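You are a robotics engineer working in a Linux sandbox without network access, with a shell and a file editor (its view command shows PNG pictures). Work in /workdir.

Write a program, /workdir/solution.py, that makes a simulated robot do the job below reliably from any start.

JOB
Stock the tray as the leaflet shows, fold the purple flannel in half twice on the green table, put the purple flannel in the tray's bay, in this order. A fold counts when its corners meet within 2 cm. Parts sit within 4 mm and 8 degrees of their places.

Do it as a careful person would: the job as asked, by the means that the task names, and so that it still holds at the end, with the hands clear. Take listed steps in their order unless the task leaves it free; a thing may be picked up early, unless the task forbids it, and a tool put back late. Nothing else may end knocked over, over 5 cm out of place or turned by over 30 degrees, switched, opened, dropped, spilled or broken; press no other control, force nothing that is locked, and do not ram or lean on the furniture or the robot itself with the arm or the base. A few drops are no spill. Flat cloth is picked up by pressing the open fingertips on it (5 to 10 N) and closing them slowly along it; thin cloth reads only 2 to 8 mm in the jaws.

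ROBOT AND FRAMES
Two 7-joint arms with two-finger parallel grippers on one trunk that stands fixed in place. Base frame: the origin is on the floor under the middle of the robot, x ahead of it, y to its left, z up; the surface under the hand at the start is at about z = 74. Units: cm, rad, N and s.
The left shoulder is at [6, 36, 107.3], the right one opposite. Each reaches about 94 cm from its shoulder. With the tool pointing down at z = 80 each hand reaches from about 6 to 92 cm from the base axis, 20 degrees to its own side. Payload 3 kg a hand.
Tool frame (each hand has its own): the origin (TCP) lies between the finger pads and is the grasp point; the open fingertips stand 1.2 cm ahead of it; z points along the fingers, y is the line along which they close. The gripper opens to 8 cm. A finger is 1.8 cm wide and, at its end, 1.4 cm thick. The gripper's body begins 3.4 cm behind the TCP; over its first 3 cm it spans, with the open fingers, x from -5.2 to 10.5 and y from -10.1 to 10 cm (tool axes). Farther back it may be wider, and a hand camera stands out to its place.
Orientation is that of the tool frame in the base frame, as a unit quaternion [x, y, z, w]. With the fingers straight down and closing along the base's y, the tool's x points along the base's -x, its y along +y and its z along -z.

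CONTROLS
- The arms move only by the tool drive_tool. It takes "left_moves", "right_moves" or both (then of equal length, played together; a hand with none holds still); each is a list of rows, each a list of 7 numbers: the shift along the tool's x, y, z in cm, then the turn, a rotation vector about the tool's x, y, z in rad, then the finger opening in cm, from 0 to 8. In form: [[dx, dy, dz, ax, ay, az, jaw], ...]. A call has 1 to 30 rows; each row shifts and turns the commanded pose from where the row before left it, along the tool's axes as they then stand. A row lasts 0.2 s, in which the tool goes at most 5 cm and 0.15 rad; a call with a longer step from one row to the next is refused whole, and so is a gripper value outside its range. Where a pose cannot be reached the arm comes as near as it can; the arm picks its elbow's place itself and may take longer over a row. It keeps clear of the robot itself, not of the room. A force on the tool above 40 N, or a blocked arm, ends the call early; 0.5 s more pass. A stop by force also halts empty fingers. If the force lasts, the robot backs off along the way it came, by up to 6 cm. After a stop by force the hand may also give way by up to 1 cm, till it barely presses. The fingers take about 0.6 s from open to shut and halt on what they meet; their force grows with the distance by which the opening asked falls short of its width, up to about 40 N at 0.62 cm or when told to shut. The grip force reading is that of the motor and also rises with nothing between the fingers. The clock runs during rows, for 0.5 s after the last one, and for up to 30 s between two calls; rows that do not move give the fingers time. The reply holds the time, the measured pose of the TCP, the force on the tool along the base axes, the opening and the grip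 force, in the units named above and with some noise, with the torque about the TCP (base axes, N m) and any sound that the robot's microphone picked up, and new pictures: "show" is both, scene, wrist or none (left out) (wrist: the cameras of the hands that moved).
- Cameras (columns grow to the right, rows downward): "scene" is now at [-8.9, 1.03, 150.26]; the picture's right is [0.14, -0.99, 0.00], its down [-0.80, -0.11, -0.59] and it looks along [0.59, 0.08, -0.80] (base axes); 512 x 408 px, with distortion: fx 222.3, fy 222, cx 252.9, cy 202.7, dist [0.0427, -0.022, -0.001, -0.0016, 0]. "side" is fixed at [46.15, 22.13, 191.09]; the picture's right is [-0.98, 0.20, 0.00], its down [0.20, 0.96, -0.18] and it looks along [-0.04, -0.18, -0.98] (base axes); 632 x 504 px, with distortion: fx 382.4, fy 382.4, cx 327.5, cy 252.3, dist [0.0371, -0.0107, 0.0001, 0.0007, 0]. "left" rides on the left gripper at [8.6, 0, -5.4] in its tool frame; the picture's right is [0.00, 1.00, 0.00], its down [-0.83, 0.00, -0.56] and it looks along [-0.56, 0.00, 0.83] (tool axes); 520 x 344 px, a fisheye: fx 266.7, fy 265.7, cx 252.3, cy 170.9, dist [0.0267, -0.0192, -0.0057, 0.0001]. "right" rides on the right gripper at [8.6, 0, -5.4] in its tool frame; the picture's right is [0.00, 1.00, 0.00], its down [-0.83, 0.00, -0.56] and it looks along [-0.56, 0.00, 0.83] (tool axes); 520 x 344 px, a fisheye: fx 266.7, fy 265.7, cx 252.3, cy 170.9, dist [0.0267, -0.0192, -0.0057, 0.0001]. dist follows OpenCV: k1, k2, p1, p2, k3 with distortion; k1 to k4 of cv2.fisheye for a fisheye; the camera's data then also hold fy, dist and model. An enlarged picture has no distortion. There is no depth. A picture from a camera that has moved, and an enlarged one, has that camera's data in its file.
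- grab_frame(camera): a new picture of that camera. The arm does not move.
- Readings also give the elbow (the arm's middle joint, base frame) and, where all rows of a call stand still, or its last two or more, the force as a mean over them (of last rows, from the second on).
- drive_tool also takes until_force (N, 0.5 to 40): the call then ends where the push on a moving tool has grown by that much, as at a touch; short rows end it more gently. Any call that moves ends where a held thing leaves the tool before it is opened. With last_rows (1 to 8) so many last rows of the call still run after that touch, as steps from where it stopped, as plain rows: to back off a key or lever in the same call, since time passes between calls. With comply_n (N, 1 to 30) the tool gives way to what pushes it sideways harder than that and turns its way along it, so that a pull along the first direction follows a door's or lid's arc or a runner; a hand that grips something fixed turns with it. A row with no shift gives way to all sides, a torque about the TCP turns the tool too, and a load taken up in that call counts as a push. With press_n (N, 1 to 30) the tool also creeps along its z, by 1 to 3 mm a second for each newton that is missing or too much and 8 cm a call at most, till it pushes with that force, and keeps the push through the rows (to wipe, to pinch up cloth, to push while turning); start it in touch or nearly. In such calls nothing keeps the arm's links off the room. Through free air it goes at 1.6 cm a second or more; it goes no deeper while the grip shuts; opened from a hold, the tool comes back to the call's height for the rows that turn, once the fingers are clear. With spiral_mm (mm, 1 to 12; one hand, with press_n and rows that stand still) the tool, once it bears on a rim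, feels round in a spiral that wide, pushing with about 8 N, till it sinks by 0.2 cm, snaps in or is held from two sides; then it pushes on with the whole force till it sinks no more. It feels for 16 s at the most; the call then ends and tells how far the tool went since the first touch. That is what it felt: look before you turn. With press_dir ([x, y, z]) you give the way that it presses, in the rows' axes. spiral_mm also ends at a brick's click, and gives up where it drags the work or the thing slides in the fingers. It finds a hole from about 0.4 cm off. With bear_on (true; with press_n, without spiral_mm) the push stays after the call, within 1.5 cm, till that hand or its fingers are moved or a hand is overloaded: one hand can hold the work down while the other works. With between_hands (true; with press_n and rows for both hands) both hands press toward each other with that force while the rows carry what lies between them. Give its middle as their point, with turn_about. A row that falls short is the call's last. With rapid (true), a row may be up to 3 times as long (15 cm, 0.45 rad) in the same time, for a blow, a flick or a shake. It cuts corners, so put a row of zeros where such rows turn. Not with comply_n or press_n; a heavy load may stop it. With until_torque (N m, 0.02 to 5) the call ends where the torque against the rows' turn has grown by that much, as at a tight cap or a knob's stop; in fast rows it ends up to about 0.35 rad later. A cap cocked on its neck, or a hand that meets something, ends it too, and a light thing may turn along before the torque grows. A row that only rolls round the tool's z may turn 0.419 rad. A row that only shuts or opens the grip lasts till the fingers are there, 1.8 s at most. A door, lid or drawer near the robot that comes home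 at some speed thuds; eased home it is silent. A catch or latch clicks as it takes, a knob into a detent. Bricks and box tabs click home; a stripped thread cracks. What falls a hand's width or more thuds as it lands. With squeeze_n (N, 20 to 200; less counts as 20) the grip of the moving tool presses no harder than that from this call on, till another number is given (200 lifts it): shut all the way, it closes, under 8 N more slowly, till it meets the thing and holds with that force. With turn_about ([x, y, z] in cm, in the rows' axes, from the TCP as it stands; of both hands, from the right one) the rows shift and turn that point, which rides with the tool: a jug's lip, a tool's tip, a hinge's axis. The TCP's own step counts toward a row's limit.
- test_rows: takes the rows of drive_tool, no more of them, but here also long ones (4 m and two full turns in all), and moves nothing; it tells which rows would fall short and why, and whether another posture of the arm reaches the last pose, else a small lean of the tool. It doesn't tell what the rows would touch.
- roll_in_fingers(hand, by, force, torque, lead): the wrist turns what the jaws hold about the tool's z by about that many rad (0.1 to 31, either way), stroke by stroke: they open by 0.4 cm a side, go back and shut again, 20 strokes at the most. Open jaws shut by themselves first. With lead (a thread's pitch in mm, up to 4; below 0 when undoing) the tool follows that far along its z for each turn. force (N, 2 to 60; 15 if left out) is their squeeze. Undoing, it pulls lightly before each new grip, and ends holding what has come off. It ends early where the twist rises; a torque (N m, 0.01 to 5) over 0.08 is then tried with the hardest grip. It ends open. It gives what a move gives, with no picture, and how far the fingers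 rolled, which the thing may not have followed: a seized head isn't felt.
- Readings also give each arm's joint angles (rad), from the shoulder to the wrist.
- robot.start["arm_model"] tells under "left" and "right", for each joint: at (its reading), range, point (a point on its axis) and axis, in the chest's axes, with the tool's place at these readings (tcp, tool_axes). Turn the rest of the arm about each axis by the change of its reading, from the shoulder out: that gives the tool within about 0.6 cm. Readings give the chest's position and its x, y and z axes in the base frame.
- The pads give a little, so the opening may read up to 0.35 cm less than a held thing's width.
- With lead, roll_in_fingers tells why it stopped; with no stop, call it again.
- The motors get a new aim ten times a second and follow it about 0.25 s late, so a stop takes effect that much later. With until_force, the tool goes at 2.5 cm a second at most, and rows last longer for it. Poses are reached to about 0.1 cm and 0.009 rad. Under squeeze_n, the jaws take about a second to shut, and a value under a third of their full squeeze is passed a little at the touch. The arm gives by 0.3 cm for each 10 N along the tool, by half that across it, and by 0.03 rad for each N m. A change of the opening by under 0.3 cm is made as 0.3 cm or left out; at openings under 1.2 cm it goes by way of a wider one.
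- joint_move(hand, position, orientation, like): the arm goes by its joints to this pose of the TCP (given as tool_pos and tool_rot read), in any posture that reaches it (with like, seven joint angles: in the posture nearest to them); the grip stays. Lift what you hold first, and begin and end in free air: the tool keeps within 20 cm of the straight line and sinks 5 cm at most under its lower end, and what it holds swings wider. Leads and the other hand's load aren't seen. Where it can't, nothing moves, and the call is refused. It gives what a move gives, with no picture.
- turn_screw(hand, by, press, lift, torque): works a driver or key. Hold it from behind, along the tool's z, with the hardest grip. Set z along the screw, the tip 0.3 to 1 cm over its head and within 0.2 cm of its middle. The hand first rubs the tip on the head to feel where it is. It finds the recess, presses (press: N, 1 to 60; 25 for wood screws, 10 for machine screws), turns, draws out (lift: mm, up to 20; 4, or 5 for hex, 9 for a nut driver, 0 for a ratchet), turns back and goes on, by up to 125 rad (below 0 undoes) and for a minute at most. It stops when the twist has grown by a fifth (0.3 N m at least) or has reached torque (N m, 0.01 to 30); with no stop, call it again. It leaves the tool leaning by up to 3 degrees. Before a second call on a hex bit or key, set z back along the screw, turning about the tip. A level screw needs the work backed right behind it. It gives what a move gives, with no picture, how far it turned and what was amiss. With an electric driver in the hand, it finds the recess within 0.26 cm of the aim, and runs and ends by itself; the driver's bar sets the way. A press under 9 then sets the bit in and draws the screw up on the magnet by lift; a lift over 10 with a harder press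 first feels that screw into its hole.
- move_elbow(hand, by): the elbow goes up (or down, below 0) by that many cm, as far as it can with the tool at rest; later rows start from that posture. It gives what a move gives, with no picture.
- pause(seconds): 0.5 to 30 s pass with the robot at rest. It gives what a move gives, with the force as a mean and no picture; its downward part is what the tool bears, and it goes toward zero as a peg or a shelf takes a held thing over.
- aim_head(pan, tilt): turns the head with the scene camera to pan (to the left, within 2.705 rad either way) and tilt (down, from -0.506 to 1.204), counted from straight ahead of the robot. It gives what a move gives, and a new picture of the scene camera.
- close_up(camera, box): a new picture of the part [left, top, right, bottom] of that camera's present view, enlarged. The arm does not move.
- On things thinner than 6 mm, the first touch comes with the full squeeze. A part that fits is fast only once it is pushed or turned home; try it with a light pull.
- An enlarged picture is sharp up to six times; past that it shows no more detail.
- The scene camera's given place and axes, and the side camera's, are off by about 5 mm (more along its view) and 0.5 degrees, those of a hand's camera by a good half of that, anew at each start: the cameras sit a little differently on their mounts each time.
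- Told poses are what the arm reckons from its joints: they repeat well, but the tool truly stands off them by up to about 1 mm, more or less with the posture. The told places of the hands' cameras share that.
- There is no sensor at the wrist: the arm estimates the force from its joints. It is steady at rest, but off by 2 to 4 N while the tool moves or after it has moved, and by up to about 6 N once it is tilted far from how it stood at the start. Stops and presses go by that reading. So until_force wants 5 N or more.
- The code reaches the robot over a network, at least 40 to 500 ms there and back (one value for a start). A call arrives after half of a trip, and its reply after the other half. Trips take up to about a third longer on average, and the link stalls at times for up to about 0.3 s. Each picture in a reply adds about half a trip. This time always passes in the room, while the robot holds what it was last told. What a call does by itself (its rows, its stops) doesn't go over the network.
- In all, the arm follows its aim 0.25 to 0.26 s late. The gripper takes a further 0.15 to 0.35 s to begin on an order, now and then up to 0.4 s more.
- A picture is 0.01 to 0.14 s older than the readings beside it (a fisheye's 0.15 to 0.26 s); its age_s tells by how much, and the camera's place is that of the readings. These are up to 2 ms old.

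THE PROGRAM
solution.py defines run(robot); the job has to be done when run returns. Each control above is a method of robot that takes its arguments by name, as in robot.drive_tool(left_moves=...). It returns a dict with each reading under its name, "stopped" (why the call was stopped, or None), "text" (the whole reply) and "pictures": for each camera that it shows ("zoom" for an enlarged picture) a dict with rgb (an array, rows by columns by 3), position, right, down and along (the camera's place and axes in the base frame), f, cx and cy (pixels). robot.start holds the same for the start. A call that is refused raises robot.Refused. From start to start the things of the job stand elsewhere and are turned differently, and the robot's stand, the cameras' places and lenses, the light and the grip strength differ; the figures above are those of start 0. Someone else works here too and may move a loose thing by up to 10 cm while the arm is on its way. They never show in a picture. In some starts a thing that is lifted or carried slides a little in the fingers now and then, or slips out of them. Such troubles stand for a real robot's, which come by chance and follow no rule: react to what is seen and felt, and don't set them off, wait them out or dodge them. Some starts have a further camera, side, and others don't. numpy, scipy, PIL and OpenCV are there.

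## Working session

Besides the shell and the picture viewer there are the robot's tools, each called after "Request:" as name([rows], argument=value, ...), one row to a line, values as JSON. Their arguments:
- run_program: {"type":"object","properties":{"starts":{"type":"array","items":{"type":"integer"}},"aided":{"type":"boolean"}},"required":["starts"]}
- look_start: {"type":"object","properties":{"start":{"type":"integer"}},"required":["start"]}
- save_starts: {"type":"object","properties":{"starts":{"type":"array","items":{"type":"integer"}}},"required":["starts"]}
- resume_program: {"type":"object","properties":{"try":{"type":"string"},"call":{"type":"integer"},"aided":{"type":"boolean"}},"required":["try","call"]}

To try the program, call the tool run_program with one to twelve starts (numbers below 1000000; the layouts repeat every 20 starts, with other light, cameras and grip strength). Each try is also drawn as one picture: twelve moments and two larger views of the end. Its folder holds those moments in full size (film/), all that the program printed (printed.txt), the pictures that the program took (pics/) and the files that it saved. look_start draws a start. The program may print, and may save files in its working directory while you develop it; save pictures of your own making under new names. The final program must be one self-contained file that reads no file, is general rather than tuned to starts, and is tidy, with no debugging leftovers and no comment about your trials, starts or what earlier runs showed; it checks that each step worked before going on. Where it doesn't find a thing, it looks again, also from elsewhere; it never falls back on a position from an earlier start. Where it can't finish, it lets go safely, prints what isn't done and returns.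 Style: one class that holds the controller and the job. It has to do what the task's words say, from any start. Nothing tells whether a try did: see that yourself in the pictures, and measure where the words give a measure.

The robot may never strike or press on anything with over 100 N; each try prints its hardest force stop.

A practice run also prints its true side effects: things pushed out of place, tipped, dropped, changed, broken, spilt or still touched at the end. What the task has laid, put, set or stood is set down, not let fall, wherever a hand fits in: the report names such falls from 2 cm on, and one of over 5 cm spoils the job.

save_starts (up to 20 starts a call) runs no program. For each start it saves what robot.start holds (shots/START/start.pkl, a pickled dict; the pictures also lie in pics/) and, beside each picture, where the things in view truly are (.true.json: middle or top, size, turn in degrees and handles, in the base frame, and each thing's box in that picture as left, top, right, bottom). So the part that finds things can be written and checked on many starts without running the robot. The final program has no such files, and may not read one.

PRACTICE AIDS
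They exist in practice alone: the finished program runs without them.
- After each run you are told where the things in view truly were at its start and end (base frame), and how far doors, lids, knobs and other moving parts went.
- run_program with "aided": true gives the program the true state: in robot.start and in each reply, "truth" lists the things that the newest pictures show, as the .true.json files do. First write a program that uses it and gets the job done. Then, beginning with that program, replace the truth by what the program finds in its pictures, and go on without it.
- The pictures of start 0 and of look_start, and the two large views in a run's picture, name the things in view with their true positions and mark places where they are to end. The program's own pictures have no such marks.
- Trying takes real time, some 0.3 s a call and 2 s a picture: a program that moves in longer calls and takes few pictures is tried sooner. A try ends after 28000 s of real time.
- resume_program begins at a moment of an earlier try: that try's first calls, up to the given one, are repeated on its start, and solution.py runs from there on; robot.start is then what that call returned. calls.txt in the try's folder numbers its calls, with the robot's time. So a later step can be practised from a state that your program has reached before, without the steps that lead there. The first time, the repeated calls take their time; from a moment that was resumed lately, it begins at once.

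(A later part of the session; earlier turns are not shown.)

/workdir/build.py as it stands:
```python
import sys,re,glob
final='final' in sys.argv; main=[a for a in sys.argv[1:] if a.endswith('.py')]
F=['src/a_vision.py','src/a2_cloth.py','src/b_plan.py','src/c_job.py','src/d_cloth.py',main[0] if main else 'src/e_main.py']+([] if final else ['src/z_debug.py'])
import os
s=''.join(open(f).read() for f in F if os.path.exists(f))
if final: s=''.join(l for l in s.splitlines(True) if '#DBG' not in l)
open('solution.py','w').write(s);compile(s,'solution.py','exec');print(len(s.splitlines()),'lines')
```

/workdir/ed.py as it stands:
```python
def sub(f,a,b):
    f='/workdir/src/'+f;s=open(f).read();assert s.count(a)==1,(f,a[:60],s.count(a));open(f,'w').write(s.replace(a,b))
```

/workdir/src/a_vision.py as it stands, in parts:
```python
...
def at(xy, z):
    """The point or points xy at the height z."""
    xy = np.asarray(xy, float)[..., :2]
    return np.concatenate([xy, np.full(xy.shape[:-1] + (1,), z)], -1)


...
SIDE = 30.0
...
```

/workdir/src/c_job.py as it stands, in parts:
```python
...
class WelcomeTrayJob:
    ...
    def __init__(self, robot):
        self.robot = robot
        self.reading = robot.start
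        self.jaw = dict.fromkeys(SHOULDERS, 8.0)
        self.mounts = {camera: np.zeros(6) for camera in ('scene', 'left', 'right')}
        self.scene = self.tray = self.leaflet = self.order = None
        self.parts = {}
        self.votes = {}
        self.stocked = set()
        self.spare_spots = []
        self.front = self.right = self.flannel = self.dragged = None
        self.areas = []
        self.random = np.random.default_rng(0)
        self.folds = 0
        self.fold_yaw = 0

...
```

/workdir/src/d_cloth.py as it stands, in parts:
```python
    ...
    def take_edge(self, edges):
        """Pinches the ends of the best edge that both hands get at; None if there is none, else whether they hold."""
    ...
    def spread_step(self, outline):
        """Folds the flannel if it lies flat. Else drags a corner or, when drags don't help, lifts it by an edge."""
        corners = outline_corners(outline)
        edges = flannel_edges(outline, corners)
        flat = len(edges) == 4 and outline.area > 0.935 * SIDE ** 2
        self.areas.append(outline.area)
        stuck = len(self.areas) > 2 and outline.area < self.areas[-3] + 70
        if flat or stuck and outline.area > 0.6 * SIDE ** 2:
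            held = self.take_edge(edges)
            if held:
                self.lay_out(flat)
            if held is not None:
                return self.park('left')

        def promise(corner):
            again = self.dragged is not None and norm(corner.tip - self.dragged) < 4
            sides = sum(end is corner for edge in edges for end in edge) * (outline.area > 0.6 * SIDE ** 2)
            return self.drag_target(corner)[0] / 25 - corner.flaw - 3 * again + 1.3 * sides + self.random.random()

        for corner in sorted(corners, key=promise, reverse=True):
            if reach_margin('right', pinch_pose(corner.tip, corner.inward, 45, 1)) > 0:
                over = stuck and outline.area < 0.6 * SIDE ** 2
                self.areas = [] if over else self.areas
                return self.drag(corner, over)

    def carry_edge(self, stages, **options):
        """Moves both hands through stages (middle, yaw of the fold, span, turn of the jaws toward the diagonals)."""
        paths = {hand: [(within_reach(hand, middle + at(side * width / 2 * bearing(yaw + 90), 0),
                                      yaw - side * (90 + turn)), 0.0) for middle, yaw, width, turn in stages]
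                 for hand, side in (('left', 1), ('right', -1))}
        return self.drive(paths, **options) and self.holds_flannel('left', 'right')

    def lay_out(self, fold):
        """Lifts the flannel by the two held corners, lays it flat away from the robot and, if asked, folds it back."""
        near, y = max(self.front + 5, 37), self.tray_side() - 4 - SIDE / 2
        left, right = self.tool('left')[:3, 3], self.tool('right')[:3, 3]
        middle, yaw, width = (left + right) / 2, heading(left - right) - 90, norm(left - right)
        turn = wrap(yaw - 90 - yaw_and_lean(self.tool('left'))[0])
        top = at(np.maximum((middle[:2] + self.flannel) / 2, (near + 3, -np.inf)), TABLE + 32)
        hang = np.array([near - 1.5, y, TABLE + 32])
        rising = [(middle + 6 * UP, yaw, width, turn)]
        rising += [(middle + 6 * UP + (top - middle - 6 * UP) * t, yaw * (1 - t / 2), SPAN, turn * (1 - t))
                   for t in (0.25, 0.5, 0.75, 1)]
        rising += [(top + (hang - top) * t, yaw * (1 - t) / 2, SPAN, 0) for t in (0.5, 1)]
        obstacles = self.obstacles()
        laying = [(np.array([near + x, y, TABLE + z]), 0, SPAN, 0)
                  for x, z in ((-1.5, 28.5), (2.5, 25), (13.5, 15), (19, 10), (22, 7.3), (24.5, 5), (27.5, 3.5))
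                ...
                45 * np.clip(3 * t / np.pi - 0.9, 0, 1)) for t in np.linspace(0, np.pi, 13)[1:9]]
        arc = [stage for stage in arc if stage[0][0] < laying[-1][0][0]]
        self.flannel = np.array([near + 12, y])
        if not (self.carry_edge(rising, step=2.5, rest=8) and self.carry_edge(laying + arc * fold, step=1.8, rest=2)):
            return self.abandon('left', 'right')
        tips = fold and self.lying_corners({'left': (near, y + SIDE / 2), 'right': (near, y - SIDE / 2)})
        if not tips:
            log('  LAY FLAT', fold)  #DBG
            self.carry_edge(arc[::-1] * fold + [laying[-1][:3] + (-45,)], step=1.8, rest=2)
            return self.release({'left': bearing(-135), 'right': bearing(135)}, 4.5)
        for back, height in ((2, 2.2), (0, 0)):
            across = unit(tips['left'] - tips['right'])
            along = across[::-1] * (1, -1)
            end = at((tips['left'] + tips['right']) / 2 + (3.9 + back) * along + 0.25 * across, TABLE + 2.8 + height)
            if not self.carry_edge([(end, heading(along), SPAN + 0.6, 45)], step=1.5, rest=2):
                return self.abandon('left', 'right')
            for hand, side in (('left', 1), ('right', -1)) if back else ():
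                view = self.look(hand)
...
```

View /workdir/v/a.png

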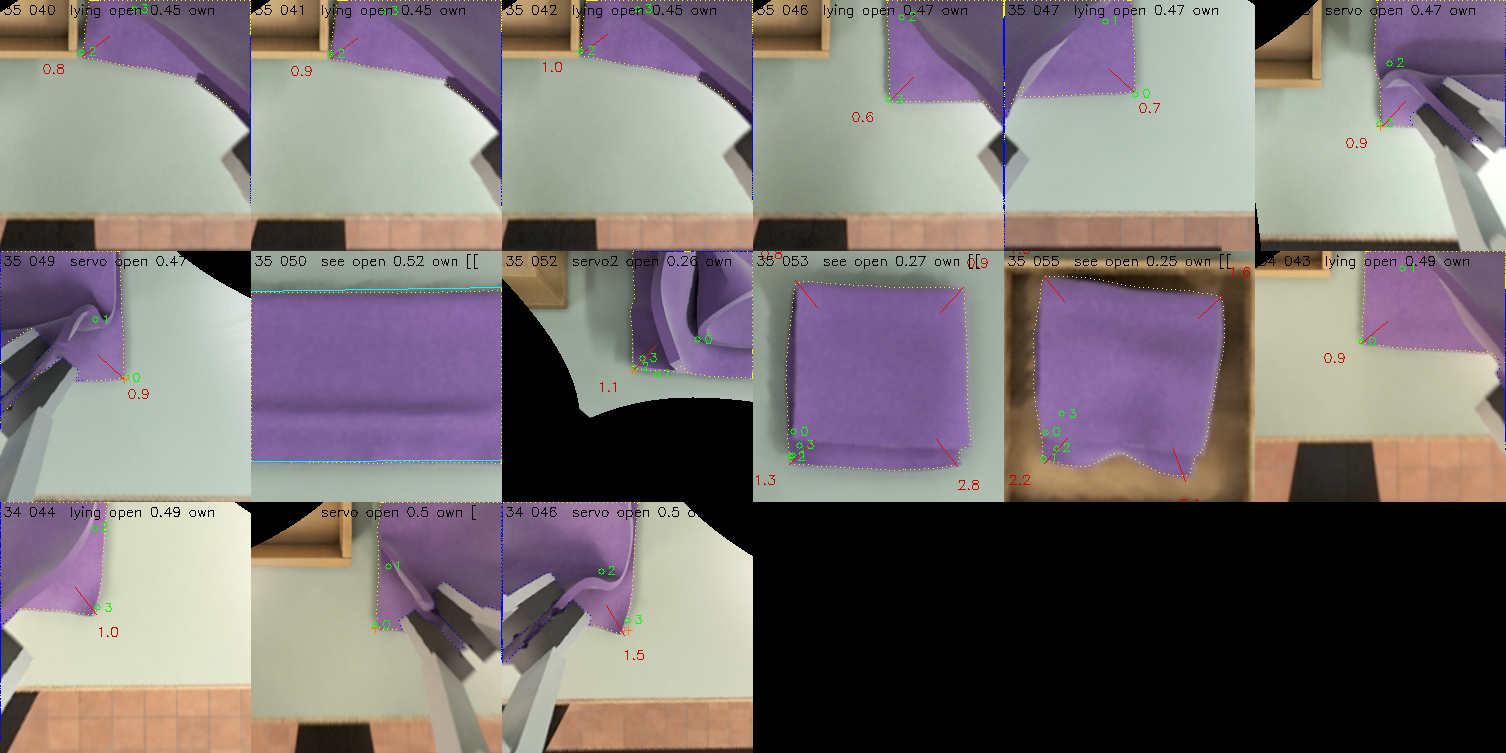

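```bash
cd /workdir; python3 - <<'E'
exec(open('ed.py').read())
sub('d_cloth.py','''        if flat or stuck and outline.area > 0.6 * SIDE ** 2:
            held = self.take_edge(edges)
            if held:
                self.lay_out(flat)
''','''        smooth, self.laid = flat or self.laid, False
        if smooth or stuck and outline.area > 0.6 * SIDE ** 2:
            held = self.take_edge(sorted(edges, key=lambda edge: smooth and edge[0].inward[0] + edge[1].inward[0] < 0))
            if held:
                self.lay_out(smooth)
''')
sub('d_cloth.py','''        top = at(np.maximum''','''        fold = bool(fold and turn > 0)
        top = at(np.maximum''')
sub('d_cloth.py','''            self.carry_edge(arc[::-1] * fold + [laying[-1][:3] + (-45,)], step=1.8, rest=2)
''','''            self.laid = self.carry_edge(arc[::-1] * fold + [laying[-1][:3] + (-45,)], step=1.8, rest=2) and not fold
''')
sub('c_job.py',"        self.areas = []\n","        self.areas = []\n        self.laid = False\n")
E
python3 build.py m_cloth.py
```

```text
1668 lines
```

Request:
run_program(starts=[38,39,40,41,42,43,44,45,46,47,48,49], aided=true)

```text
start 38: the program ran to its end; ended at 629 s after 356 calls; force stops 0; side effects: none; picture: runs/024_start38/film.png
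truly, at the start (base frame, cm): little green bottle middle [40.8, 52.5, 78.0], turned 133.0 degrees; little pink bottle middle [50.4, 0.5, 78.0], turned -60.0 degrees; little black bottle middle [35.7, 40.7, 78.0], turned -48.0 degrees; little yellow bottle middle [32.1, 34.9, 78.0], turned -175.0 degrees; blue tumbler middle [38.8, 26.2, 78.0], turned -99.0 degrees; soap dish middle [33.9, 11.9, 75.0], turned -89.0 degrees; guest soap middle [37.1, -10.5, 75.2], turned 75.0 degrees; purple flannel middle [54.7, -32.0, 75.5], its own corners [[49.8, -28.6, 74.3], [50.5, -45.6, 74.4], [54.8, -41.8, 74.8], [65.3, -23.3, 74.3]], 39% lying open; green table top [68.4, 0.0, 74.0], turned -90.0 degrees; tray's bay top [55.4, 19.8, 74.6], turned -90.0 degrees; welcome tray middle [55.4, 27.0, 75.4], turned -90.0 degrees; leaflet middle [80.7, 25.6, 87.3], turned -95.0 degrees
truly, at the end (base frame, cm): little green bottle middle [45.6, 51.5, 75.4], turned 80.0 degrees; little pink bottle middle [58.9, 44.2, 78.6], turned -91.0 degrees; little black bottle middle [53.6, 44.3, 78.6], turned -92.0 degrees; little yellow bottle middle [51.9, 30.1, 76.0], turned -92.0 degrees; blue tumbler middle [61.3, 37.0, 78.6], turned -101.0 degrees; soap dish middle [56.9, 63.6, 75.0], turned 30.0 degrees; guest soap middle [51.4, 37.8, 75.8], turned -100.0 degrees; purple flannel middle [56.8, 21.6, 76.1], its own corners [[48.6, 26.1, 74.9], [51.1, 28.4, 76.0], [51.6, 29.4, 77.9], [49.3, 27.6, 75.8]], 27% lying open; green table top [68.4, 0.0, 74.0], turned -90.0 degrees; tray's bay top [55.6, 21.9, 74.6], turned -92.0 degrees; leaflet middle [80.7, 25.6, 87.3], turned -95.0 degrees; welcome tray middle [55.8, 29.0, 75.4], turned -92.0 degrees

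start 39: the program ran to its end; ended at 568 s after 284 calls; force stops 0; side effects: none; picture: runs/024_start39/film.png
truly, at the start (base frame, cm): little green bottle middle [46.3, 31.5, 78.0], turned 82.0 degrees; little pink bottle middle [56.0, 46.0, 78.0], turned 150.0 degrees; little black bottle middle [43.0, 45.0, 78.0], turned 141.0 degrees; little yellow bottle middle [40.8, 22.1, 78.0], turned 45.0 degrees; blue tumbler middle [40.8, 13.8, 78.0], turned 114.0 degrees; soap dish middle [46.3, -11.8, 75.0], turned 123.0 degrees; guest soap middle [57.0, -3.7, 75.2], turned -114.0 degrees; purple flannel middle [58.2, -38.4, 75.6], its own corners [[54.1, -34.9, 74.3], [51.7, -50.6, 74.4], [56.5, -48.5, 74.9], [70.0, -31.2, 74.3]], 38% lying open; green table top [73.4, -5.0, 74.0], turned -90.0 degrees; tray's bay top [60.4, 14.9, 74.6], turned -90.0 degrees; welcome tray middle [60.4, 22.0, 75.4], turned -90.0 degrees; leaflet middle [96.7, 19.7, 87.3], turned -101.0 degrees
truly, at the end (base frame, cm): little green bottle middle [68.6, 37.3, 78.6], turned -91.0 degrees; little pink bottle middle [63.2, 37.2, 78.6], turned -90.0 degrees; little black bottle middle [57.8, 37.3, 78.6], turned -90.0 degrees; little yellow bottle middle [52.3, 37.1, 78.6], turned -90.0 degrees; blue tumbler middle [65.6, 30.2, 78.6], turned 89.0 degrees; soap dish middle [55.4, 30.2, 75.6], turned -89.0 degrees; guest soap middle [60.3, 15.0, 75.8], turned -28.0 degrees; purple flannel middle [60.2, 15.2, 77.1], its own corners [[55.0, 21.0, 75.4], [54.8, 22.0, 74.9], [53.7, 21.0, 76.6], [57.0, 19.2, 74.9]], 24% lying open; green table top [73.4, -5.0, 74.0], turned -90.0 degrees; tray's bay top [60.4, 14.8, 74.6], turned -90.0 degrees; welcome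 tray middle [60.4, 22.0, 75.4], turned -90.0 degrees; leaflet middle [96.7, 19.7, 87.3], turned -101.0 degrees

start 40: the program ran to its end; ended at 804 s after 362 calls; force stops 1, the hardest at 44 N; side effects: none; picture: runs/024_start40/film.png
truly, at the start (base frame, cm): little green bottle middle [38.7, 25.8, 78.0], turned 131.0 degrees; little pink bottle middle [53.0, -13.8, 78.0], turned 29.0 degrees; little black bottle middle [50.1, 39.7, 78.0], turned -39.0 degrees; little yellow bottle middle [46.9, -9.6, 78.0], turned 63.0 degrees; blue tumbler middle [36.1, 17.1, 78.0], turned -81.0 degrees; soap dish middle [35.9, 4.8, 75.0], turned 129.0 degrees; guest soap middle [40.2, -19.9, 75.2], turned 29.0 degrees; purple flannel middle [51.2, -33.7, 75.5], its own corners [[45.9, -31.4, 74.3], [48.0, -47.5, 74.4], [53.7, -43.0, 75.0], [59.5, -22.6, 74.3]], 39% lying open; green table top [68.4, -10.0, 74.0], turned -90.0 degrees; tray's bay top [55.4, 9.8, 74.6], turned -90.0 degrees; welcome tray middle [55.4, 17.0, 75.4], turned -90.0 degrees; leaflet middle [77.8, 30.3, 87.3], turned -90.0 degrees
truly, at the end (base frame, cm): little green bottle middle [63.6, 32.1, 78.6], turned -92.0 degrees; little pink bottle middle [58.2, 32.2, 78.6], turned -90.0 degrees; little black bottle middle [52.8, 32.2, 78.6], turned -91.0 degrees; little yellow bottle middle [47.4, 32.3, 78.6], turned -91.0 degrees; blue tumbler middle [60.7, 25.2, 78.6], turned -80.0 degrees; soap dish middle [50.5, 25.1, 75.6], turned 91.0 degrees; guest soap middle [50.2, 25.0, 76.3], turned 91.0 degrees; purple flannel middle [55.3, 9.6, 75.9], its own corners [[48.0, 16.0, 76.7], [47.9, 15.2, 74.9], [49.1, 15.7, 75.4], [49.2, 18.4, 75.1]], 27% lying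 open; green table top [68.4, -10.0, 74.0], turned -90.0 degrees; tray's bay top [55.4, 9.8, 74.6], turned -90.0 degrees; welcome tray middle [55.4, 17.0, 75.4], turned -90.0 degrees; leaflet middle [77.8, 30.3, 87.3], turned -90.0 degrees

start 41: the program ran to its end; ended at 565 s after 267 calls; force stops 0; side effects: none; picture: runs/024_start41/film.png
truly, at the start (base frame, cm): little green bottle middle [46.1, 49.2, 78.0], turned -56.0 degrees; little pink bottle middle [51.2, 25.7, 78.0], turned 8.0 degrees; little black bottle middle [49.3, 41.3, 78.0], turned 30.0 degrees; little yellow bottle middle [53.4, 50.7, 78.0], turned 14.0 degrees; blue tumbler middle [64.8, 0.9, 78.0], turned -139.0 degrees; soap dish middle [50.6, 15.1, 75.0], turned -174.0 degrees; guest soap middle [58.8, -10.0, 75.2], turned 40.0 degrees; purple flannel middle [73.5, -24.1, 75.7], its own corners [[69.6, -19.5, 74.3], [63.4, -34.2, 74.4], [72.5, -31.4, 75.1], [85.6, -18.3, 74.3]], 38% lying open; green table top [83.4, 0.0, 74.0], turned -90.0 degrees; tray's bay top [70.4, 19.9, 74.6], turned -90.0 degrees; welcome tray middle [70.4, 27.0, 75.4], turned -90.0 degrees
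truly, at the end (base frame, cm): little green bottle middle [78.4, 42.3, 78.6], turned -86.0 degrees; little pink bottle middle [73.2, 42.1, 78.6], turned -90.0 degrees; little black bottle middle [67.6, 42.2, 78.6], turned -87.0 degrees; little yellow bottle middle [62.4, 42.1, 78.6], turned -89.0 degrees; blue tumbler middle [75.6, 35.2, 78.6], turned 160.0 degrees; soap dish middle [65.5, 35.3, 75.6], turned -89.0 degrees; guest soap middle [70.1, 19.8, 75.8], turned 0.0 degrees; purple flannel middle [71.2, 18.4, 76.9], its own corners [[63.2, 25.5, 76.6], [64.4, 27.1, 75.5], [65.1, 24.5, 74.9], [65.2, 10.5, 75.1]], 27% lying open; green table top [83.4, 0.0, 74.0], turned -90.0 degrees; tray's bay top [70.4, 19.8, 74.6], turned -90.0 degrees; welcome tray middle [70.4, 27.0, 75.4], turned -90.0 degrees; leaflet middle [99.2, 19.4, 87.3], turned -86.0 degrees

start 42: the program ran to its end; ended at 549 s after 267 calls; force stops 0; side effects: none; picture: runs/024_start42/film.png
truly, at the start (base frame, cm): little green bottle middle [58.2, 55.4, 78.0], turned -56.0 degrees; little pink bottle middle [39.1, 16.6, 78.0], turned -89.0 degrees; little black bottle middle [43.3, 51.1, 78.0], turned 84.0 degrees; little yellow bottle middle [43.6, 24.1, 78.0], turned 106.0 degrees; blue tumbler middle [39.4, 37.2, 78.0], turned -2.0 degrees; soap dish middle [40.3, 6.8, 75.0], turned 65.0 degrees; guest soap middle [47.7, -7.1, 75.2], turned -67.0 degrees; purple flannel middle [63.6, -27.2, 75.5], its own corners [[61.7, -21.7, 74.3], [51.4, -34.0, 74.4], [57.7, -36.2, 74.3], [76.8, -26.6, 74.3]], 39% lying open; green table top [73.4, 0.0, 74.0], turned -90.0 degrees; tray's bay top [60.4, 19.8, 74.6], turned -90.0 degrees; welcome tray middle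 [60.4, 27.0, 75.4], turned -90.0 degrees; leaflet middle [88.6, 35.3, 87.3], turned -90.0 degrees
truly, at the end (base frame, cm): little green bottle middle [68.7, 42.7, 78.6], turned -88.0 degrees; little pink bottle middle [63.4, 42.7, 78.6], turned -91.0 degrees; little black bottle middle [58.1, 42.8, 78.6], turned -91.0 degrees; little yellow bottle middle [52.6, 42.9, 78.6], turned -90.0 degrees; blue tumbler middle [65.8, 35.8, 78.6], turned -60.0 degrees; soap dish middle [60.5, 20.5, 75.6], turned 59.0 degrees; guest soap middle [55.5, 35.8, 75.8], turned 93.0 degrees; purple flannel middle [60.2, 20.1, 77.3], its own corners [[54.0, 26.6, 77.3], [54.5, 24.1, 74.8], [54.8, 25.6, 74.9], [53.6, 27.1, 76.6]], 23% lying open; green table top [73.4, 0.0, 74.0], turned -90.0 degrees; tray's bay top [60.5, 20.4, 74.6], turned -91.0 degrees; welcome tray middle [60.5, 27.6, 75.4], turned -91.0 degrees; leaflet middle [88.6, 35.3, 87.3], turned -90.0 degrees

start 43: the program ran to its end; ended at 665 s after 339 calls; force stops 0; side effects: none; picture: runs/024_start43/film.png
truly, at the start (base frame, cm): little green bottle middle [50.6, 54.3, 78.0], turned 170.0 degrees; little pink bottle middle [38.9, 34.5, 78.0], turned 73.0 degrees; little black bottle middle [32.6, 32.2, 78.0], turned -124.0 degrees; little yellow bottle middle [34.8, 43.4, 78.0], turned -115.0 degrees; blue tumbler middle [38.2, 22.4, 78.0], turned -110.0 degrees; soap dish middle [37.1, 14.3, 75.0], turned -78.0 degrees; guest soap middle [46.4, 0.0, 75.2], turned 138.0 degrees; purple flannel middle [56.1, -26.9, 76.0], its own corners [[52.6, -22.4, 74.3], [49.3, -35.6, 75.9], [54.9, -35.1, 77.4], [68.5, -22.1, 74.3]], 34% lying open; green table top [68.4, 5.0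, 74.0], turned -90.0 degrees; tray's bay top [55.4, 24.8, 74.6], turned -90.0 degrees; welcome tray middle [55.4, 32.0, 75.4], turned -90.0 degrees
truly, at the end (base frame, cm): little green bottle middle [64.1, 48.3, 78.6], turned -103.0 degrees; little pink bottle middle [58.6, 48.5, 78.6], turned -90.0 degrees; little black bottle middle [53.3, 48.5, 78.6], turned -91.0 degrees; little yellow bottle middle [47.9, 48.7, 78.6], turned -92.0 degrees; blue tumbler middle [61.1, 41.4, 78.6], turned -108.0 degrees; soap dish middle [50.8, 41.5, 75.6], turned 90.0 degrees; guest soap middle [50.8, 41.7, 76.3], turned -89.0 degrees; purple flannel middle [55.6, 25.3, 76.1], its own corners [[48.7, 32.4, 75.6], [47.4, 30.9, 77.5], [48.3, 30.4, 74.9], [49.0, 31.2, 75.1]], 25% lying open; green table top [68.4, 5.0, 74.0], turned -90.0 degrees; tray's bay top [55.6, 26.2, 74.6], turned -91.0 degrees; welcome tray middle [55.7, 33.3, 75.4], turned -91.0 degrees; leaflet middle [87.0, 37.6, 87.3], turned -86.0 degrees

start 44: the program ran to its end; ended at 238 s after 142 calls; force stops 0; side effects: hk tumbler is still touched; picture: runs/024_start44/film.png
truly, at the start (base frame, cm): little green bottle middle [39.4, 11.0, 78.0], turned 143.0 degrees; little pink bottle middle [38.3, 37.4, 78.0], turned -60.0 degrees; little black bottle middle [40.8, 17.6, 78.0], turned 5.0 degrees; little yellow bottle middle [38.1, 50.6, 78.0], turned -32.0 degrees; blue tumbler middle [49.1, -3.2, 78.0], turned 36.0 degrees; soap dish middle [35.1, 25.9, 75.0], turned 10.0 degrees; guest soap middle [41.1, 1.7, 75.2], turned -179.0 degrees; purple flannel middle [51.1, -22.9, 75.6], its own corners [[46.7, -19.5, 74.3], [44.3, -35.5, 74.4], [50.0, -32.8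, 74.9], [62.5, -14.4, 74.3]], 38% lying open; green table top [68.4, 5.0, 74.0], turned -90.0 degrees; tray's bay top [55.4, 24.8, 74.6], turned -90.0 degrees; welcome tray middle [55.4, 32.0, 75.4], turned -90.0 degrees; leaflet middle [88.8, 22.7, 87.3], turned -73.0 degrees
truly, at the end (base frame, cm): little green bottle middle [63.5, 47.1, 78.6], turned -90.0 degrees; little pink bottle middle [58.2, 47.1, 78.6], turned -89.0 degrees; little black bottle middle [52.8, 47.1, 78.6], turned -88.0 degrees; little yellow bottle middle [47.4, 47.1, 78.6], turned -89.0 degrees; blue tumbler middle [60.4, 40.3, 83.0], turned 36.0 degrees; soap dish middle [50.5, 40.1, 75.6], turned -89.0 degrees; guest soap middle [55.4, 67.0, 75.2], turned -149.0 degrees; purple flannel middle [51.1, -22.9, 75.6], its own corners [[46.7, -19.5, 74.3], [44.3, -35.5, 74.4], [50.0, -32.8, 74.9], [62.5, -14.4, 74.3]], 38% lying open; green table top [68.4, 5.0, 74.0], turned -90.0 degrees; tray's bay top [55.4, 24.8, 74.6], turned -90.0 degrees; welcome tray middle [55.4, 32.0, 75.4], turned -90.0 degrees; leaflet middle [88.8, 22.7, 87.3], turned -73.0 degrees
EXC

start 45: the program ran to its end; ended at 664 s after 329 calls; force stops 2, the hardest at 47 N; side effects: none; picture: runs/024_start45/film.png
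truly, at the start (base frame, cm): little green bottle middle [40.3, 41.5, 78.0], turned 28.0 degrees; little pink bottle middle [32.2, 32.5, 78.0], turned -89.0 degrees; little black bottle middle [35.1, 41.7, 78.0], turned -120.0 degrees; little yellow bottle middle [30.7, 25.0, 78.0], turned 122.0 degrees; blue tumbler middle [36.3, 16.6, 78.0], turned -85.0 degrees; soap dish middle [38.8, 29.1, 75.0], turned -165.0 degrees; guest soap middle [36.8, 3.5, 75.2], turned 164.0 degrees; purple flannel middle [47.6, -34.4, 75.7], its own corners [[44.0, -30.0, 74.3], [37.0, -44.0, 74.4], [46.4, -41.7, 75.0], [59.8, -29.4, 74.3]], 39% lying open; green table top [68.4, -5.0, 74.0], turned -90.0 degrees; tray's bay top [55.4, 14.8, 74.6], turned -90.0 degrees; welcome tray middle [55.4, 22.0, 75.4], turned -90.0 degrees; leaflet middle [87.7, 11.8, 87.3], turned -106.0 degrees
truly, at the end (base frame, cm): little green bottle middle [50.4, 16.1, 76.0], turned 87.0 degrees; little pink bottle middle [58.6, 37.9, 78.6], turned -90.0 degrees; little black bottle middle [35.1, 41.7, 78.0], turned -120.0 degrees; little yellow bottle middle [47.8, 38.3, 78.6], turned -91.0 degrees; blue tumbler middle [60.9, 31.1, 78.6], turned -55.0 degrees; soap dish middle [50.8, 31.1, 75.6], turned 90.0 degrees; guest soap middle [45.1, 56.9, 75.2], turned -60.0 degrees; purple flannel middle [57.2, 15.4, 76.6], its own corners [[52.0, 20.1, 74.9], [51.6, 21.8, 75.9], [51.8, 22.9, 76.2], [50.2, 21.0, 77.3]], 25% lying open; green table top [68.4, -5.0, 74.0], turned -90.0 degrees; tray's bay top [55.5, 15.7, 74.6], turned -91.0 degrees; welcome tray middle [55.6, 22.9, 75.4], turned -91.0 degrees; leaflet middle [87.7, 11.8, 87.3], turned -106.0 degrees

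start 46: the program ran to its end; ended at 641 s after 325 calls; force stops 0; side effects: none; picture: runs/024_start46/film.png
truly, at the start (base frame, cm): little green bottle middle [43.8, 15.6, 78.0], turned 133.0 degrees; little pink bottle middle [43.4, 50.2, 78.0], turned -17.0 degrees; little black bottle middle [45.4, 57.9, 78.0], turned 121.0 degrees; little yellow bottle middle [42.5, 38.5, 78.0], turned -16.0 degrees; blue tumbler middle [39.0, 27.2, 78.0], turned -111.0 degrees; soap dish middle [52.8, 7.6, 75.0], turned -112.0 degrees; guest soap middle [41.6, 1.8, 75.2], turned -121.0 degrees; purple flannel middle [54.8, -29.4, 75.6], its own corners [[49.4, -26.8, 74.3], [51.0, -42.8, 74.4], [57.0, -39.6, 74.3], [64.0, -19.9, 74.3]], 39% lying open; green table top [73.4, 5.0, 74.0], turned -90.0 degrees; tray's bay top [60.4, 24.8, 74.6], turned -90.0 degrees; welcome tray middle [60.4, 32.0, 75.4], turned -90.0 degrees
truly, at the end (base frame, cm): little green bottle middle [68.6, 47.2, 78.6], turned -92.0 degrees; little pink bottle middle [63.2, 47.1, 78.6], turned -90.0 degrees; little black bottle middle [57.7, 47.3, 78.6], turned -91.0 degrees; little yellow bottle middle [52.4, 47.2, 78.6], turned -90.0 degrees; blue tumbler middle [65.7, 40.1, 78.6], turned -50.0 degrees; soap dish middle [55.5, 40.3, 75.6], turned 90.0 degrees; guest soap middle [55.2, 40.1, 76.3], turned -87.0 degrees; purple flannel middle [60.5, 24.9, 76.1], its own corners [[54.7, 32.8, 77.2], [53.2, 31.2, 78.6], [53.8, 31.2, 75.7], [54.8, 31.9, 75.6]], 25% lying open; green table top [73.4, 5.0, 74.0], turned -90.0 degrees; tray's bay top [60.4, 24.9, 74.6], turned -90.0 degrees; welcome tray middle [60.4, 32.0, 75.4], turned -90.0 degrees; leaflet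 middle [94.2, 21.8, 87.3], turned -107.0 degrees

start 47: the program ran to its end; ended at 667 s after 294 calls; force stops 1, the hardest at 44 N; side effects: none; picture: runs/024_start47/film.png
truly, at the start (base frame, cm): little green bottle middle [35.5, 39.3, 78.0], turned 28.0 degrees; little pink bottle middle [41.4, 25.4, 78.0], turned 18.0 degrees; little black bottle middle [40.9, 16.5, 78.0], turned -74.0 degrees; little yellow bottle middle [42.7, 30.8, 78.0], turned 151.0 degrees; blue tumbler middle [40.9, 8.7, 78.0], turned -91.0 degrees; soap dish middle [44.1, 39.2, 75.0], turned 12.0 degrees; guest soap middle [51.8, -0.3, 75.2], turned -179.0 degrees; purple flannel middle [57.9, -29.1, 75.8], its own corners [[55.1, -24.2, 74.3], [47.0, -37.5, 74.4], [53.2, -37.9, 77.8], [71.0, -26.7, 74.3]], 37% lying open; green table top [73.4, 0.0, 74.0], turned -90.0 degrees; tray's bay top [60.4, 19.8, 74.6], turned -90.0 degrees; welcome tray middle [60.4, 27.0, 75.4], turned -90.0 degrees
truly, at the end (base frame, cm): little green bottle middle [68.6, 42.1, 78.6], turned -87.0 degrees; little pink bottle middle [63.2, 42.2, 78.6], turned -91.0 degrees; little black bottle middle [57.8, 42.2, 78.6], turned -90.0 degrees; little yellow bottle middle [52.4, 42.2, 78.6], turned -90.0 degrees; blue tumbler middle [65.7, 35.1, 78.6], turned 26.0 degrees; soap dish middle [55.5, 35.1, 75.6], turned 91.0 degrees; guest soap middle [42.3, -0.6, 75.2], turned -179.0 degrees; purple flannel middle [55.7, -9.5, 74.5], its own corners [[41.2, -23.9, 74.6], [41.1, 3.8, 75.0], [70.3, 4.7, 74.8], [70.3, -24.3, 75.4]], 97% lying open; green table top [73.4, 0.0, 74.0], turned -90.0 degrees; tray's bay top [60.4, 19.8, 74.6], turned -90.0 degrees

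start 48: the program ran to its end; ended at 654 s after 309 calls; force stops 0; side effects: none; picture: runs/024_start48/film.png
truly, at the start (base frame, cm): little green bottle middle [46.2, 22.8, 78.0], turned -93.0 degrees; little pink bottle middle [41.4, 25.8, 78.0], turned -86.0 degrees; little black bottle middle [46.0, 35.7, 78.0], turned 0.0 degrees; little yellow bottle middle [43.6, 0.6, 78.0], turned -10.0 degrees; blue tumbler middle [41.8, 10.5, 78.0], turned -17.0 degrees; soap dish middle [45.1, -9.2, 75.0], turned -90.0 degrees; guest soap middle [50.9, -24.7, 75.2], turned -153.0 degrees; purple flannel middle [53.4, -37.8, 75.6], its own corners [[51.1, -32.6, 74.3], [41.1, -44.6, 74.4], [47.4, -44.0, 74.9], [66.2, -37.4, 74.4]], 37% lying open; green table top [73.4, -10.0, 74.0], turned -90.0 degrees; tray's bay top [60.4, 9.8, 74.6], turned -90.0 degrees; welcome tray middle [60.4, 17.0, 75.4], turned -90.0 degrees; leaflet middle [91.5, 24.9, 87.3], turned -85.0 degrees
truly, at the end (base frame, cm): little green bottle middle [68.5, 32.2, 78.6], turned -91.0 degrees; little pink bottle middle [63.1, 32.1, 78.6], turned -90.0 degrees; little black bottle middle [57.7, 32.1, 78.6], turned -90.0 degrees; little yellow bottle middle [52.3, 32.2, 78.6], turned -90.0 degrees; blue tumbler middle [65.4, 25.2, 78.6], turned -82.0 degrees; soap dish middle [55.4, 25.3, 75.6], turned 90.0 degrees; guest soap middle [55.1, 25.0, 76.3], turned -89.0 degrees; purple flannel middle [58.6, 10.3, 76.2], its own corners [[51.5, 11.5, 74.9], [52.3, 16.3, 77.0], [53.1, 18.1, 76.9], [50.9, 16.3, 78.2]], 26% lying open; green table top [73.4, -10.0, 74.0], turned -90.0 degrees; tray's bay top [60.2, 9.9, 74.6], turned -90.0 degrees; welcome tray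 middle [60.2, 17.0, 75.4], turned -90.0 degrees; leaflet middle [91.5, 24.9, 87.3], turned -85.0 degrees

start 49: the program ran to its end; ended at 669 s after 398 calls; force stops 1, the hardest at 52 N; side effects: none; picture: runs/024_start49/film.png
truly, at the start (base frame, cm): little green bottle middle [55.3, 47.6, 78.0], turned 177.0 degrees; little pink bottle middle [49.8, 19.7, 78.0], turned -100.0 degrees; little black bottle middle [45.7, 12.4, 78.0], turned -35.0 degrees; little yellow bottle middle [42.7, 39.4, 78.0], turned -11.0 degrees; blue tumbler middle [45.2, 30.8, 78.0], turned 169.0 degrees; soap dish middle [46.4, 1.0, 75.0], turned 106.0 degrees; guest soap middle [48.4, -9.3, 75.2], turned 105.0 degrees; purple flannel middle [62.0, -33.9, 75.8], its own corners [[58.8, -29.4, 74.3], [51.1, -43.1, 74.4], [58.0, -41.6, 77.9], [75.5, -30.3, 74.3]], 38% lying open; green table top [78.4, -5.0, 74.0], turned -90.0 degrees; tray's bay top [65.4, 14.8, 74.6], turned -90.0 degrees; welcome tray middle [65.4, 22.0, 75.4], turned -90.0 degrees; leaflet middle [92.3, 20.4, 87.3], turned -86.0 degrees
truly, at the end (base frame, cm): little green bottle middle [73.6, 37.1, 78.6], turned -90.0 degrees; little pink bottle middle [68.1, 37.2, 78.6], turned -90.0 degrees; little black bottle middle [62.6, 37.3, 78.6], turned -88.0 degrees; little yellow bottle middle [59.2, 14.2, 76.0], turned -82.0 degrees; blue tumbler middle [70.6, 30.2, 78.6], turned -131.0 degrees; soap dish middle [45.5, 57.3, 75.0], turned -150.0 degrees; guest soap middle [60.4, 30.1, 75.8], turned 99.0 degrees; purple flannel middle [64.6, 14.8, 76.5], its own corners [[56.0, 17.5, 75.7], [57.7, 20.7, 75.4], [57.8, 21.4, 76.2], [57.4, 19.7, 77.2]], 25% lying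 open; green table top [78.4, -5.0, 74.0], turned -90.0 degrees; tray's bay top [65.4, 14.8, 74.6], turned -90.0 degrees; welcome tray middle [65.4, 22.0, 75.4], turned -90.0 degrees; leaflet middle [92.3, 20.4, 87.3], turned -86.0 degrees
```

```bash
cd /workdir; grep -H "EXP" runs/024*/log.txt | cut -c10-100; for s in 38 45 49; do echo == $s; sed -n '1,/calibrate right/p' runs/024_start$s/log.txt | grep -v "^survey\|^calibrate\|  tray\|grip " | cut -c1-100 | awk '/^soap t/{exit} {print}' | grep -v "held" | uniq -w 12 -c | cut -c5- | head -n 70; done
```

```text
start38/log.txt:EXP 2.9 False [ -6.2 -28.    0.8] 51.0 0
start39/log.txt:EXP 2.7 False [0.1 0.  0.7] 5.0 0
start39/log.txt:EXP 2.2 True [  4.9 -15.2   0.2] 61.0 0
start40/log.txt:EXP 2.2 False [-0.2 -0.2  0.7] 2.0 0
start40/log.txt:EXP 2.5 False [-0.2  0.   0.7] 8.0 0
start40/log.txt:EXP 2.7 True [-0.2  0.   0.7] -1.0 0
start40/log.txt:EXP 2.9 True [-0.3 -0.1  0.7] 0.0 0
start41/log.txt:EXP 2.9 False [  4.6 -15.5   0.2] 89.0 0
start42/log.txt:EXP 2.7 True [-5.2 15.3  0.2] 33.0 0
start43/log.txt:EXP 2.9 False [-0.1  0.1  0.7] -1.0 0
start43/log.txt:EXP 2.2 True [-0.1  0.1  0.7] 4.0 0
start43/log.txt:EXP 2.5 True [0.  0.1 0.7] 5.0 0
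start43/log.txt:EXP 2.7 False [0.  0.2 0.7] 1.0 0
start44/log.txt:EXP 2.7 False [ 4.9 26.9 -0.4] -60.0 0
start45/log.txt:EXP 2.7 True [-5.4 26.8 -0.4] 29.0 0
start46/log.txt:EXP 2.9 False [-0.2  0.   0.7] 1.0 0
start46/log.txt:EXP 2.2 False [-0.3  0.   0.7] 7.0 0
start46/log.txt:EXP 2.5 False [-0.1 -0.1  0.7] 7.0 0
start46/log.txt:EXP 2.7 True [-0.2 -0.1  0.7] 4.0 0
start47/log.txt:EXP 2.5 False [-13.2 -35.7  -0.4] -90.0 0
start48/log.txt:EXP 2.7 False [ 0.1 -0.2  0.7] -2.0 0
start48/log.txt:EXP 2.9 True [0.1 0.3 0.7] 1.0 0
start48/log.txt:EXP 2.2 False [-0.2  0.   0.7] 0.0 0
start48/log.txt:EXP 2.5 False [-0.3 -0.3  0.7] 2.0 0
start49/log.txt:EXP 2.9 False [ 14.9 -27.2   0.8] 69.0 0
== 38
  1 yellow t 28.9
  1   plan cost 1.9 pitch -22 yaw -60 spot
  1   sight yellow 0.83 E[ 0.05 -0.03  0.  ] y4 t0/0
  1   plan cost 2.0 pitch -22 yaw -51 spot
  1   sight yellow 0.85 E[ 0.05 -0.02  0.  ] y12 t0/0
  1   plan cost 1.9 pitch -22 yaw -53 spot
  1   sight yellow 0.84 E[ 0.05 -0.05  0.  ] y12 t0/0
  1   plan cost 1.9 pitch -22 yaw -53 spot
  1   sight yellow 0.83 E[ 0.06 -0.04  0.  ] y13 t0/0
  1   plan cost 1.9 pitch -22 yaw -52 spot
  1   sight yellow 0.82 E[ 0.05 -0.05  0.  ] y3 t0/0
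  1   down (0, 0) above 0.17 [2.0, -0.7, 1.3]
  1   sight yellow 0.81 E[-0.01 -0.04  0.  ] y14 t0/0
  1   check [-8.06 22.28  0.  ] turn -17.9
  1 yellow t 67.3
  1   plan cost 1.3 pitch 0 yaw -49 place yaw -31
  1   sight yellow 0.71 E[ 0.04 -0.12  0.  ] y-15 t0/0
  1   plan cost 1.3 pitch 0 yaw -18 place yaw 29
  1   sight yellow 0.79 E[ 0.05 -0.11  0.  ] y9 t0/0
  1   plan cost 1.3 pitch 0 yaw -54 place yaw -31
  1   sight yellow 0.68 E[ 0.01 -0.11  0.  ] y-5 t0/0
  1   down (0, 0) above 1.94 [0.5, 0.2, 1.0]
  1   down (-0.13, 0) above 1.95 [0.6, 0.9, 0.1]
  1   down (0.13, 0) above 1.96 [1.0, -0.4, 0.4]
  2   down (0, 0) above 2.04 [0.1, -0.2, 0.2]
  1   down (0, -0.13) above 2.06 [0.5, 0.8, 1.0]
  1   down (-0.26, 0) above 2.04 [0.7, 0.4, 1.4]
  1   down (0.26, 0) above 2.03 [0.5, 0.3, 0.3]
  1   down (0, 0) above 2.14 [0.5, 0.4, 1.2]
  2   down (-0.15, 0.2) above 2.15 [0.2, -0.4, 1.0]
  2   down (0.15, 0.2) above 2.16 [0.6, 0.5, 0.1]
  1   down (0, 0) above 0.38 [0.8, 0.4, 0.7]
  1   sight yellow 0.77 E[ 0.12 -0.05  0.  ] y-2 t0/0
  1   check [-8.28 22.38  0.  ] turn -1.9
  1 black t 147.3
  1   plan cost 1.0 pitch -22 yaw -31 spot
  1   sight black 0.72 E[ 0.11 -0.09  0.  ] y-70 t0/0
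  1   plan cost 0.9 pitch -22 yaw -28 spot
  1   sight black 0.72 E[ 0.13 -0.1   0.  ] y-70 t0/0
  1   plan cost 0.8 pitch -22 yaw -29 spot
  1   sight black 0.74 E[ 0.14 -0.1   0.  ] y-70 t0/0
  1   plan cost 0.8 pitch -22 yaw -28 spot
  1   sight black 0.74 E[ 0.14 -0.07  0.  ] y-70 t0/0
  1   plan cost 0.8 pitch -22 yaw -28 spot
  1   sight black 0.73 E[ 0.11 -0.07  0.  ] y-71 t0/0
  1   down (0, 0) above 0.14 [1.9, -0.4, 0.3]
  1   sight black 0.77 E[0.06 0.02 0.  ] y-66 t0/0
  1   check [ -2.71 -19.89  -0.6 ] turn 35.1
  1 black t 176.4
  1   plan cost 1.0 pitch 0 yaw 5 place yaw -31
  1   sight black 0.80 E[0.06 0.   0.  ] y0 t0/0
  1   plan cost 1.1 pitch 0 yaw 60 place yaw -41
  1   sight black 0.77 E[0.05 0.02 0.  ] y-1 t0/0
  1   down (0, 0) above 1.71 [1.1, -0.5, 0.6]
  1   down (-0.13, 0) above 1.77 [0.4, 0.4, 0.4]
  1   down (0.13, 0) above 0.30 [0.8, 0.5, 0.9]
  1   sight black 0.81 E[ 0.09 -0.05  0.  ] y-2 t0/0
  1   check [-0.    0.06  0.  ] turn -2.2
  1 pink t 211.6
  1   plan cost 1.5 pitch 0 yaw -67 place yaw -30
  1   sight pink 0.80 E[ 0.1 -0.1  0. ] y0 t0/0
  1   plan cost 1.7 pitch 0 yaw 0 place yaw -30
  1   sight pink 0.81 E[ 0.13 -0.04  0.  ] y-0 t0/0
  1   down (0, 0) above 1.70 [1.1, 0.1, -0.7]
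  1   down (-0.13, 0) above 1.76 [-1.6, 0.3, 2.7]
  1   down (0.13, 0) above 0.32 [0.2, -0.1, 0.3]
  1   sight pink 0.82 E[ 0.14 -0.03  0.  ] y-2 t0/0
  1   check [ 0.06 -0.01  0.  ] turn -0.9
  1 green t 245.4
  1   plan cost 1.5 pitch 0 yaw -4 place yaw -30
== 45
  1 yellow t 30.0
  1   plan cost 1.6 pitch -22 yaw -54 spot
  1   sight yellow 0.84 E[0.02 0.03 0.  ] y25 t0/0
  1   plan cost 1.4 pitch -22 yaw -53 spot
  1   sight yellow 0.83 E[-0.01  0.03  0.  ] y30 t0/0
  1   plan cost 1.4 pitch -22 yaw -59 spot
  1   sight yellow 0.83 E[0.01 0.03 0.  ] y27 t0/0
  1   down (0, 0) above -0.31 [1.3, 0.5, 0.2]
  1   sight yellow 0.72 E[-0.02  0.02  0.  ] y81 t0/0
  1   check [-7.93 22.24  0.  ] turn -36.6
  1 yellow t 67.0
  1   plan cost 1.3 pitch 0 yaw -66 place yaw -29
  1   sight yellow 0.76 E[0.02 0.01 0.  ] y1 t0/0
  1   plan cost 1.2 pitch 0 yaw -76 place yaw 41
  1   sight yellow 0.74 E[-0.   -0.03  0.  ] y2 t0/0
  1   down (0, 0) above 0.17 [1.5, -0.4, 0.1]
  1   sight yellow 0.84 E[-0.11  0.05  0.  ] y3 t0/0
  1   check [ 0.02 -0.1   0.  ] turn 2.8
  1 black t 94.0
  1   no plan
  1   sight black 0.71 E[0.01 0.07 0.  ] y39 t0/0
  1   no plan
  1   sight black 0.69 E[0.03 0.05 0.  ] y40 t0/0
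  1   no plan
  1   sight black 0.71 E[0.01 0.05 0.  ] y40 t0/0
  1   no plan
  1   sight black 0.68 E[0.01 0.05 0.  ] y40 t0/0
  1   no plan
  1   sight black 0.68 E[0.01 0.04 0.  ] y40 t0/0
  1   no plan
  1   sight black 0.68 E[-0.01  0.03  0.  ] y40 t0/0
  1   no plan
  1   sight black 0.69 E[-0.01  0.02  0.  ] y40 t0/0
  1   no plan
  1   sight black 0.71 E[-0.01  0.06  0.  ] y18 t0/0
  1 black t 119.3
  1   no plan
  1   sight black 0.70 E[-0.    0.03  0.  ] y17 t0/0
  1   no plan
  1   sight black 0.72 E[-0.02  0.05  0.  ] y19 t0/0
  1   no plan
  1   sight black 0.71 E[0.   0.04 0.  ] y15 t0/0
  1   no plan
  1   sight black 0.72 E[-0.    0.04  0.  ] y14 t0/0
  1   no plan
  1   sight black 0.69 E[0.   0.05 0.  ] y16 t0/0
  1   no plan
  1   sight black 0.72 E[0.   0.03 0.  ] y15 t0/0
  1   no plan
  1   sight black 0.70 E[0.01 0.01 0.  ] y40 t0/0
  1   no plan
  1   sight black 0.70 E[0.05 0.03 0.  ] y40 t0/0
  1 pink t 143.9
  1   plan cost 1.5 pitch -22 yaw -48 spot
  1   sight pink 0.80 E[-0.03  0.03  0.  ] y134 t0/0
  1   plan cost 1.3 pitch -22 yaw -45 spot
  1   sight pink 0.79 E[-0.01  0.03  0.  ] y134 t0/0
  1   plan cost 1.3 pitch -22 yaw -44 spot
  1   sight pink 0.72 E[-0.02  0.05  0.  ] y134 t0/0
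  1   plan cost 1.3 pitch -22 yaw -45 spot
  1   sight pink 0.72 E[-0.02  0.06  0.  ] y2 t0/0
  1   plan cost 1.3 pitch -22 yaw -47 spot
  1   sight pink 0.74 E[0.02 0.03 0.  ] y1 t0/0
  1   down (0, 0) above 0.26 [1.0, 0.3, 0.6]
  1   sight pink 0.72 E[-0.02  0.09  0.  ] y136 t0/0
  1   check [ 2.7  22.23  0.  ] turn 165.1
  1 pink t 176.7
  1   plan cost 1.6 pitch 0 yaw -154 place yaw 40
  1   sight pink 0.73 E[-0.04  0.05  0.  ] y27 t0/0
  1   plan cost 1.5 pitch 0 yaw 7 place yaw -50
== 49
  1 yellow t 29.5
  1   plan cost 1.9 pitch 0 yaw -25 place yaw -31
  1   sight yellow 0.78 E[0.   0.01 0.  ] y2 t0/0
  1   plan cost 2.0 pitch 0 yaw 51 place yaw -31
  1   sight yellow 0.79 E[-0.01  0.07  0.  ] y-0 t0/0
  1   down (0, 0) above 1.73 [-0.3, 1.1, 1.2]
  1   down (-0.13, 0) above 1.72 [0.5, 0.8, 0.6]
  1   down (0.13, 0) above 1.72 [0.4, 0.6, 1.7]
  2   down (0, 0) above 1.91 [-0.2, 0.7, 1.6]
  1   down (0, -0.13) above 1.89 [0.4, 1.0, 0.6]
  1   down (-0.26, 0) above 1.88 [-0.3, 0.6, 0.9]
  1   down (0.26, 0) above 1.89 [0.9, -0.4, 1.6]
  1   down (0, 0) above 1.99 [0.9, 0.1, 1.6]
  2   down (-0.15, 0.2) above 2.01 [-0.2, 1.0, 0.5]
  2   down (0.15, 0.2) above 2.01 [0.7, -0.4, -0.5]
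  1   down (0, 0) above 0.11 [-0.4, 0.5, 0.8]
  1   sight yellow 0.70 E[-0.01  0.04  0.  ] y1 t0/0
  1   check [-8.13 22.23  0.  ] turn 3.5
  1 yellow t 110.6
  1   plan cost 1.1 pitch 0 yaw -26 place yaw -30
  1   sight yellow 0.75 E[-0.01  0.04  0.  ] y1 t0/0
  1   down (0, 0) above 1.90 [0.2, -0.2, 0.5]
  1   down (-0.13, 0) above 1.90 [-0.3, 0.7, 0.5]
  1   down (0.13, 0) above 1.92 [-0.3, 1.1, 1.4]
  2   down (0, 0) above 1.98 [-0.8, -0.6, 0.1]
  1   down (0, -0.13) above 1.99 [0.4, -0.2, 0.7]
  1   down (-0.26, 0) above 1.98 [-0.7, 1.2, 0.3]
  1   down (0.26, 0) above 1.97 [0.6, 0.5, 0.5]
  1   down (0, 0) above 2.06 [0.0, 1.4, 1.0]
  2   down (-0.15, 0.2) above 2.04 [0.6, 0.6, -1.0]
  2   down (0.15, 0.2) above 2.04 [-0.5, 0.5, 1.3]
  1   down (0, 0) above 0.23 [0.0, -0.2, 0.9]
  1   sight yellow 0.71 E[ 0.02 -0.05  0.  ] y0 t0/0
  1   check [-8.17 22.31  0.  ] turn 1.3
  1 black t 178.5
  1   plan cost 1.8 pitch 0 yaw -72 place yaw -40
  1   sight black 0.79 E[-0.06 -0.04  0.  ] y1 t0/0
  1   plan cost 2.0 pitch 0 yaw 26 place yaw -30
  1   sight black 0.77 E[-0.05  0.02  0.  ] y-3 t0/0
  1   down (0, 0) above 1.51 [1.2, 0.4, 0.8]
  1   down (-0.13, 0) above 1.48 [1.1, 0.2, 1.3]
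  1   down (0.13, 0) above 1.50 [0.0, 0.6, 0.5]
  2   down (0, 0) above 1.54 [-0.8, 0.4, 1.1]
  1   down (0, -0.13) above 1.53 [-1.1, 0.5, 0.4]
  1   down (-0.26, 0) above 1.52 [0.1, -0.4, 0.1]
  1   down (0.26, 0) above 1.53 [-0.5, -0.1, 0.6]
  1   down (0, 0) above 1.68 [0.6, 0.2, 0.8]
  1   down (-0.15, 0.2) above 0.08 [0.1, 0.4, 0.8]
  1   sight black 0.83 E[-0.01 -0.11  0.  ] y-26 t0/0
  1   check [ 0.07 -0.09  0.  ] turn -24.7
  1 pink t 239.6
  1   plan cost 2.0 pitch 0 yaw -51 place yaw -30
  1   sight pink 0.80 E[ 0.05 -0.08  0.  ] y2 t0/0
  1   down (0, 0) above 1.64 [-1.3, -0.1, 0.3]
  1   down (-0.13, 0) above 1.68 [-0.6, -0.1, 1.4]
  1   down (0.13, 0) above 0.23 [-0.2, 0.8, 1.0]
  1   sight pink 0.81 E[ 0.07 -0.05  0.  ] y-4 t0/0
  1   check [-0.08 -0.06  0.  ] turn -3.9
  1 green t 267.1
  1   plan cost 1.5 pitch 0 yaw -17 place yaw -30
  1   sight green 0.81 E[0.05 0.02 0.  ] y1 t0/0
  1   plan cost 1.7 pitch 0 yaw -62 place yaw 30
  1   sight green 0.76 E[-0.01  0.02  0.  ] y4 t0/0
  1   down (0, 0) above 0.16 [-0.6, 0.8, 1.2]
  1   sight green 0.83 E[0.   0.06 0.  ] y25 t0/0
  1   check [-0.1  -0.03  0.  ] turn 24.8
  1 dish t 290.5
  1   plan cost 0.5 pitch 0 yaw -74 spot
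  1   sight dish 0.91 E[-0.09 -0.05  0.  ] y-0 t0/0
  1   plan cost 0.3 pitch 0 yaw -74 spot
```

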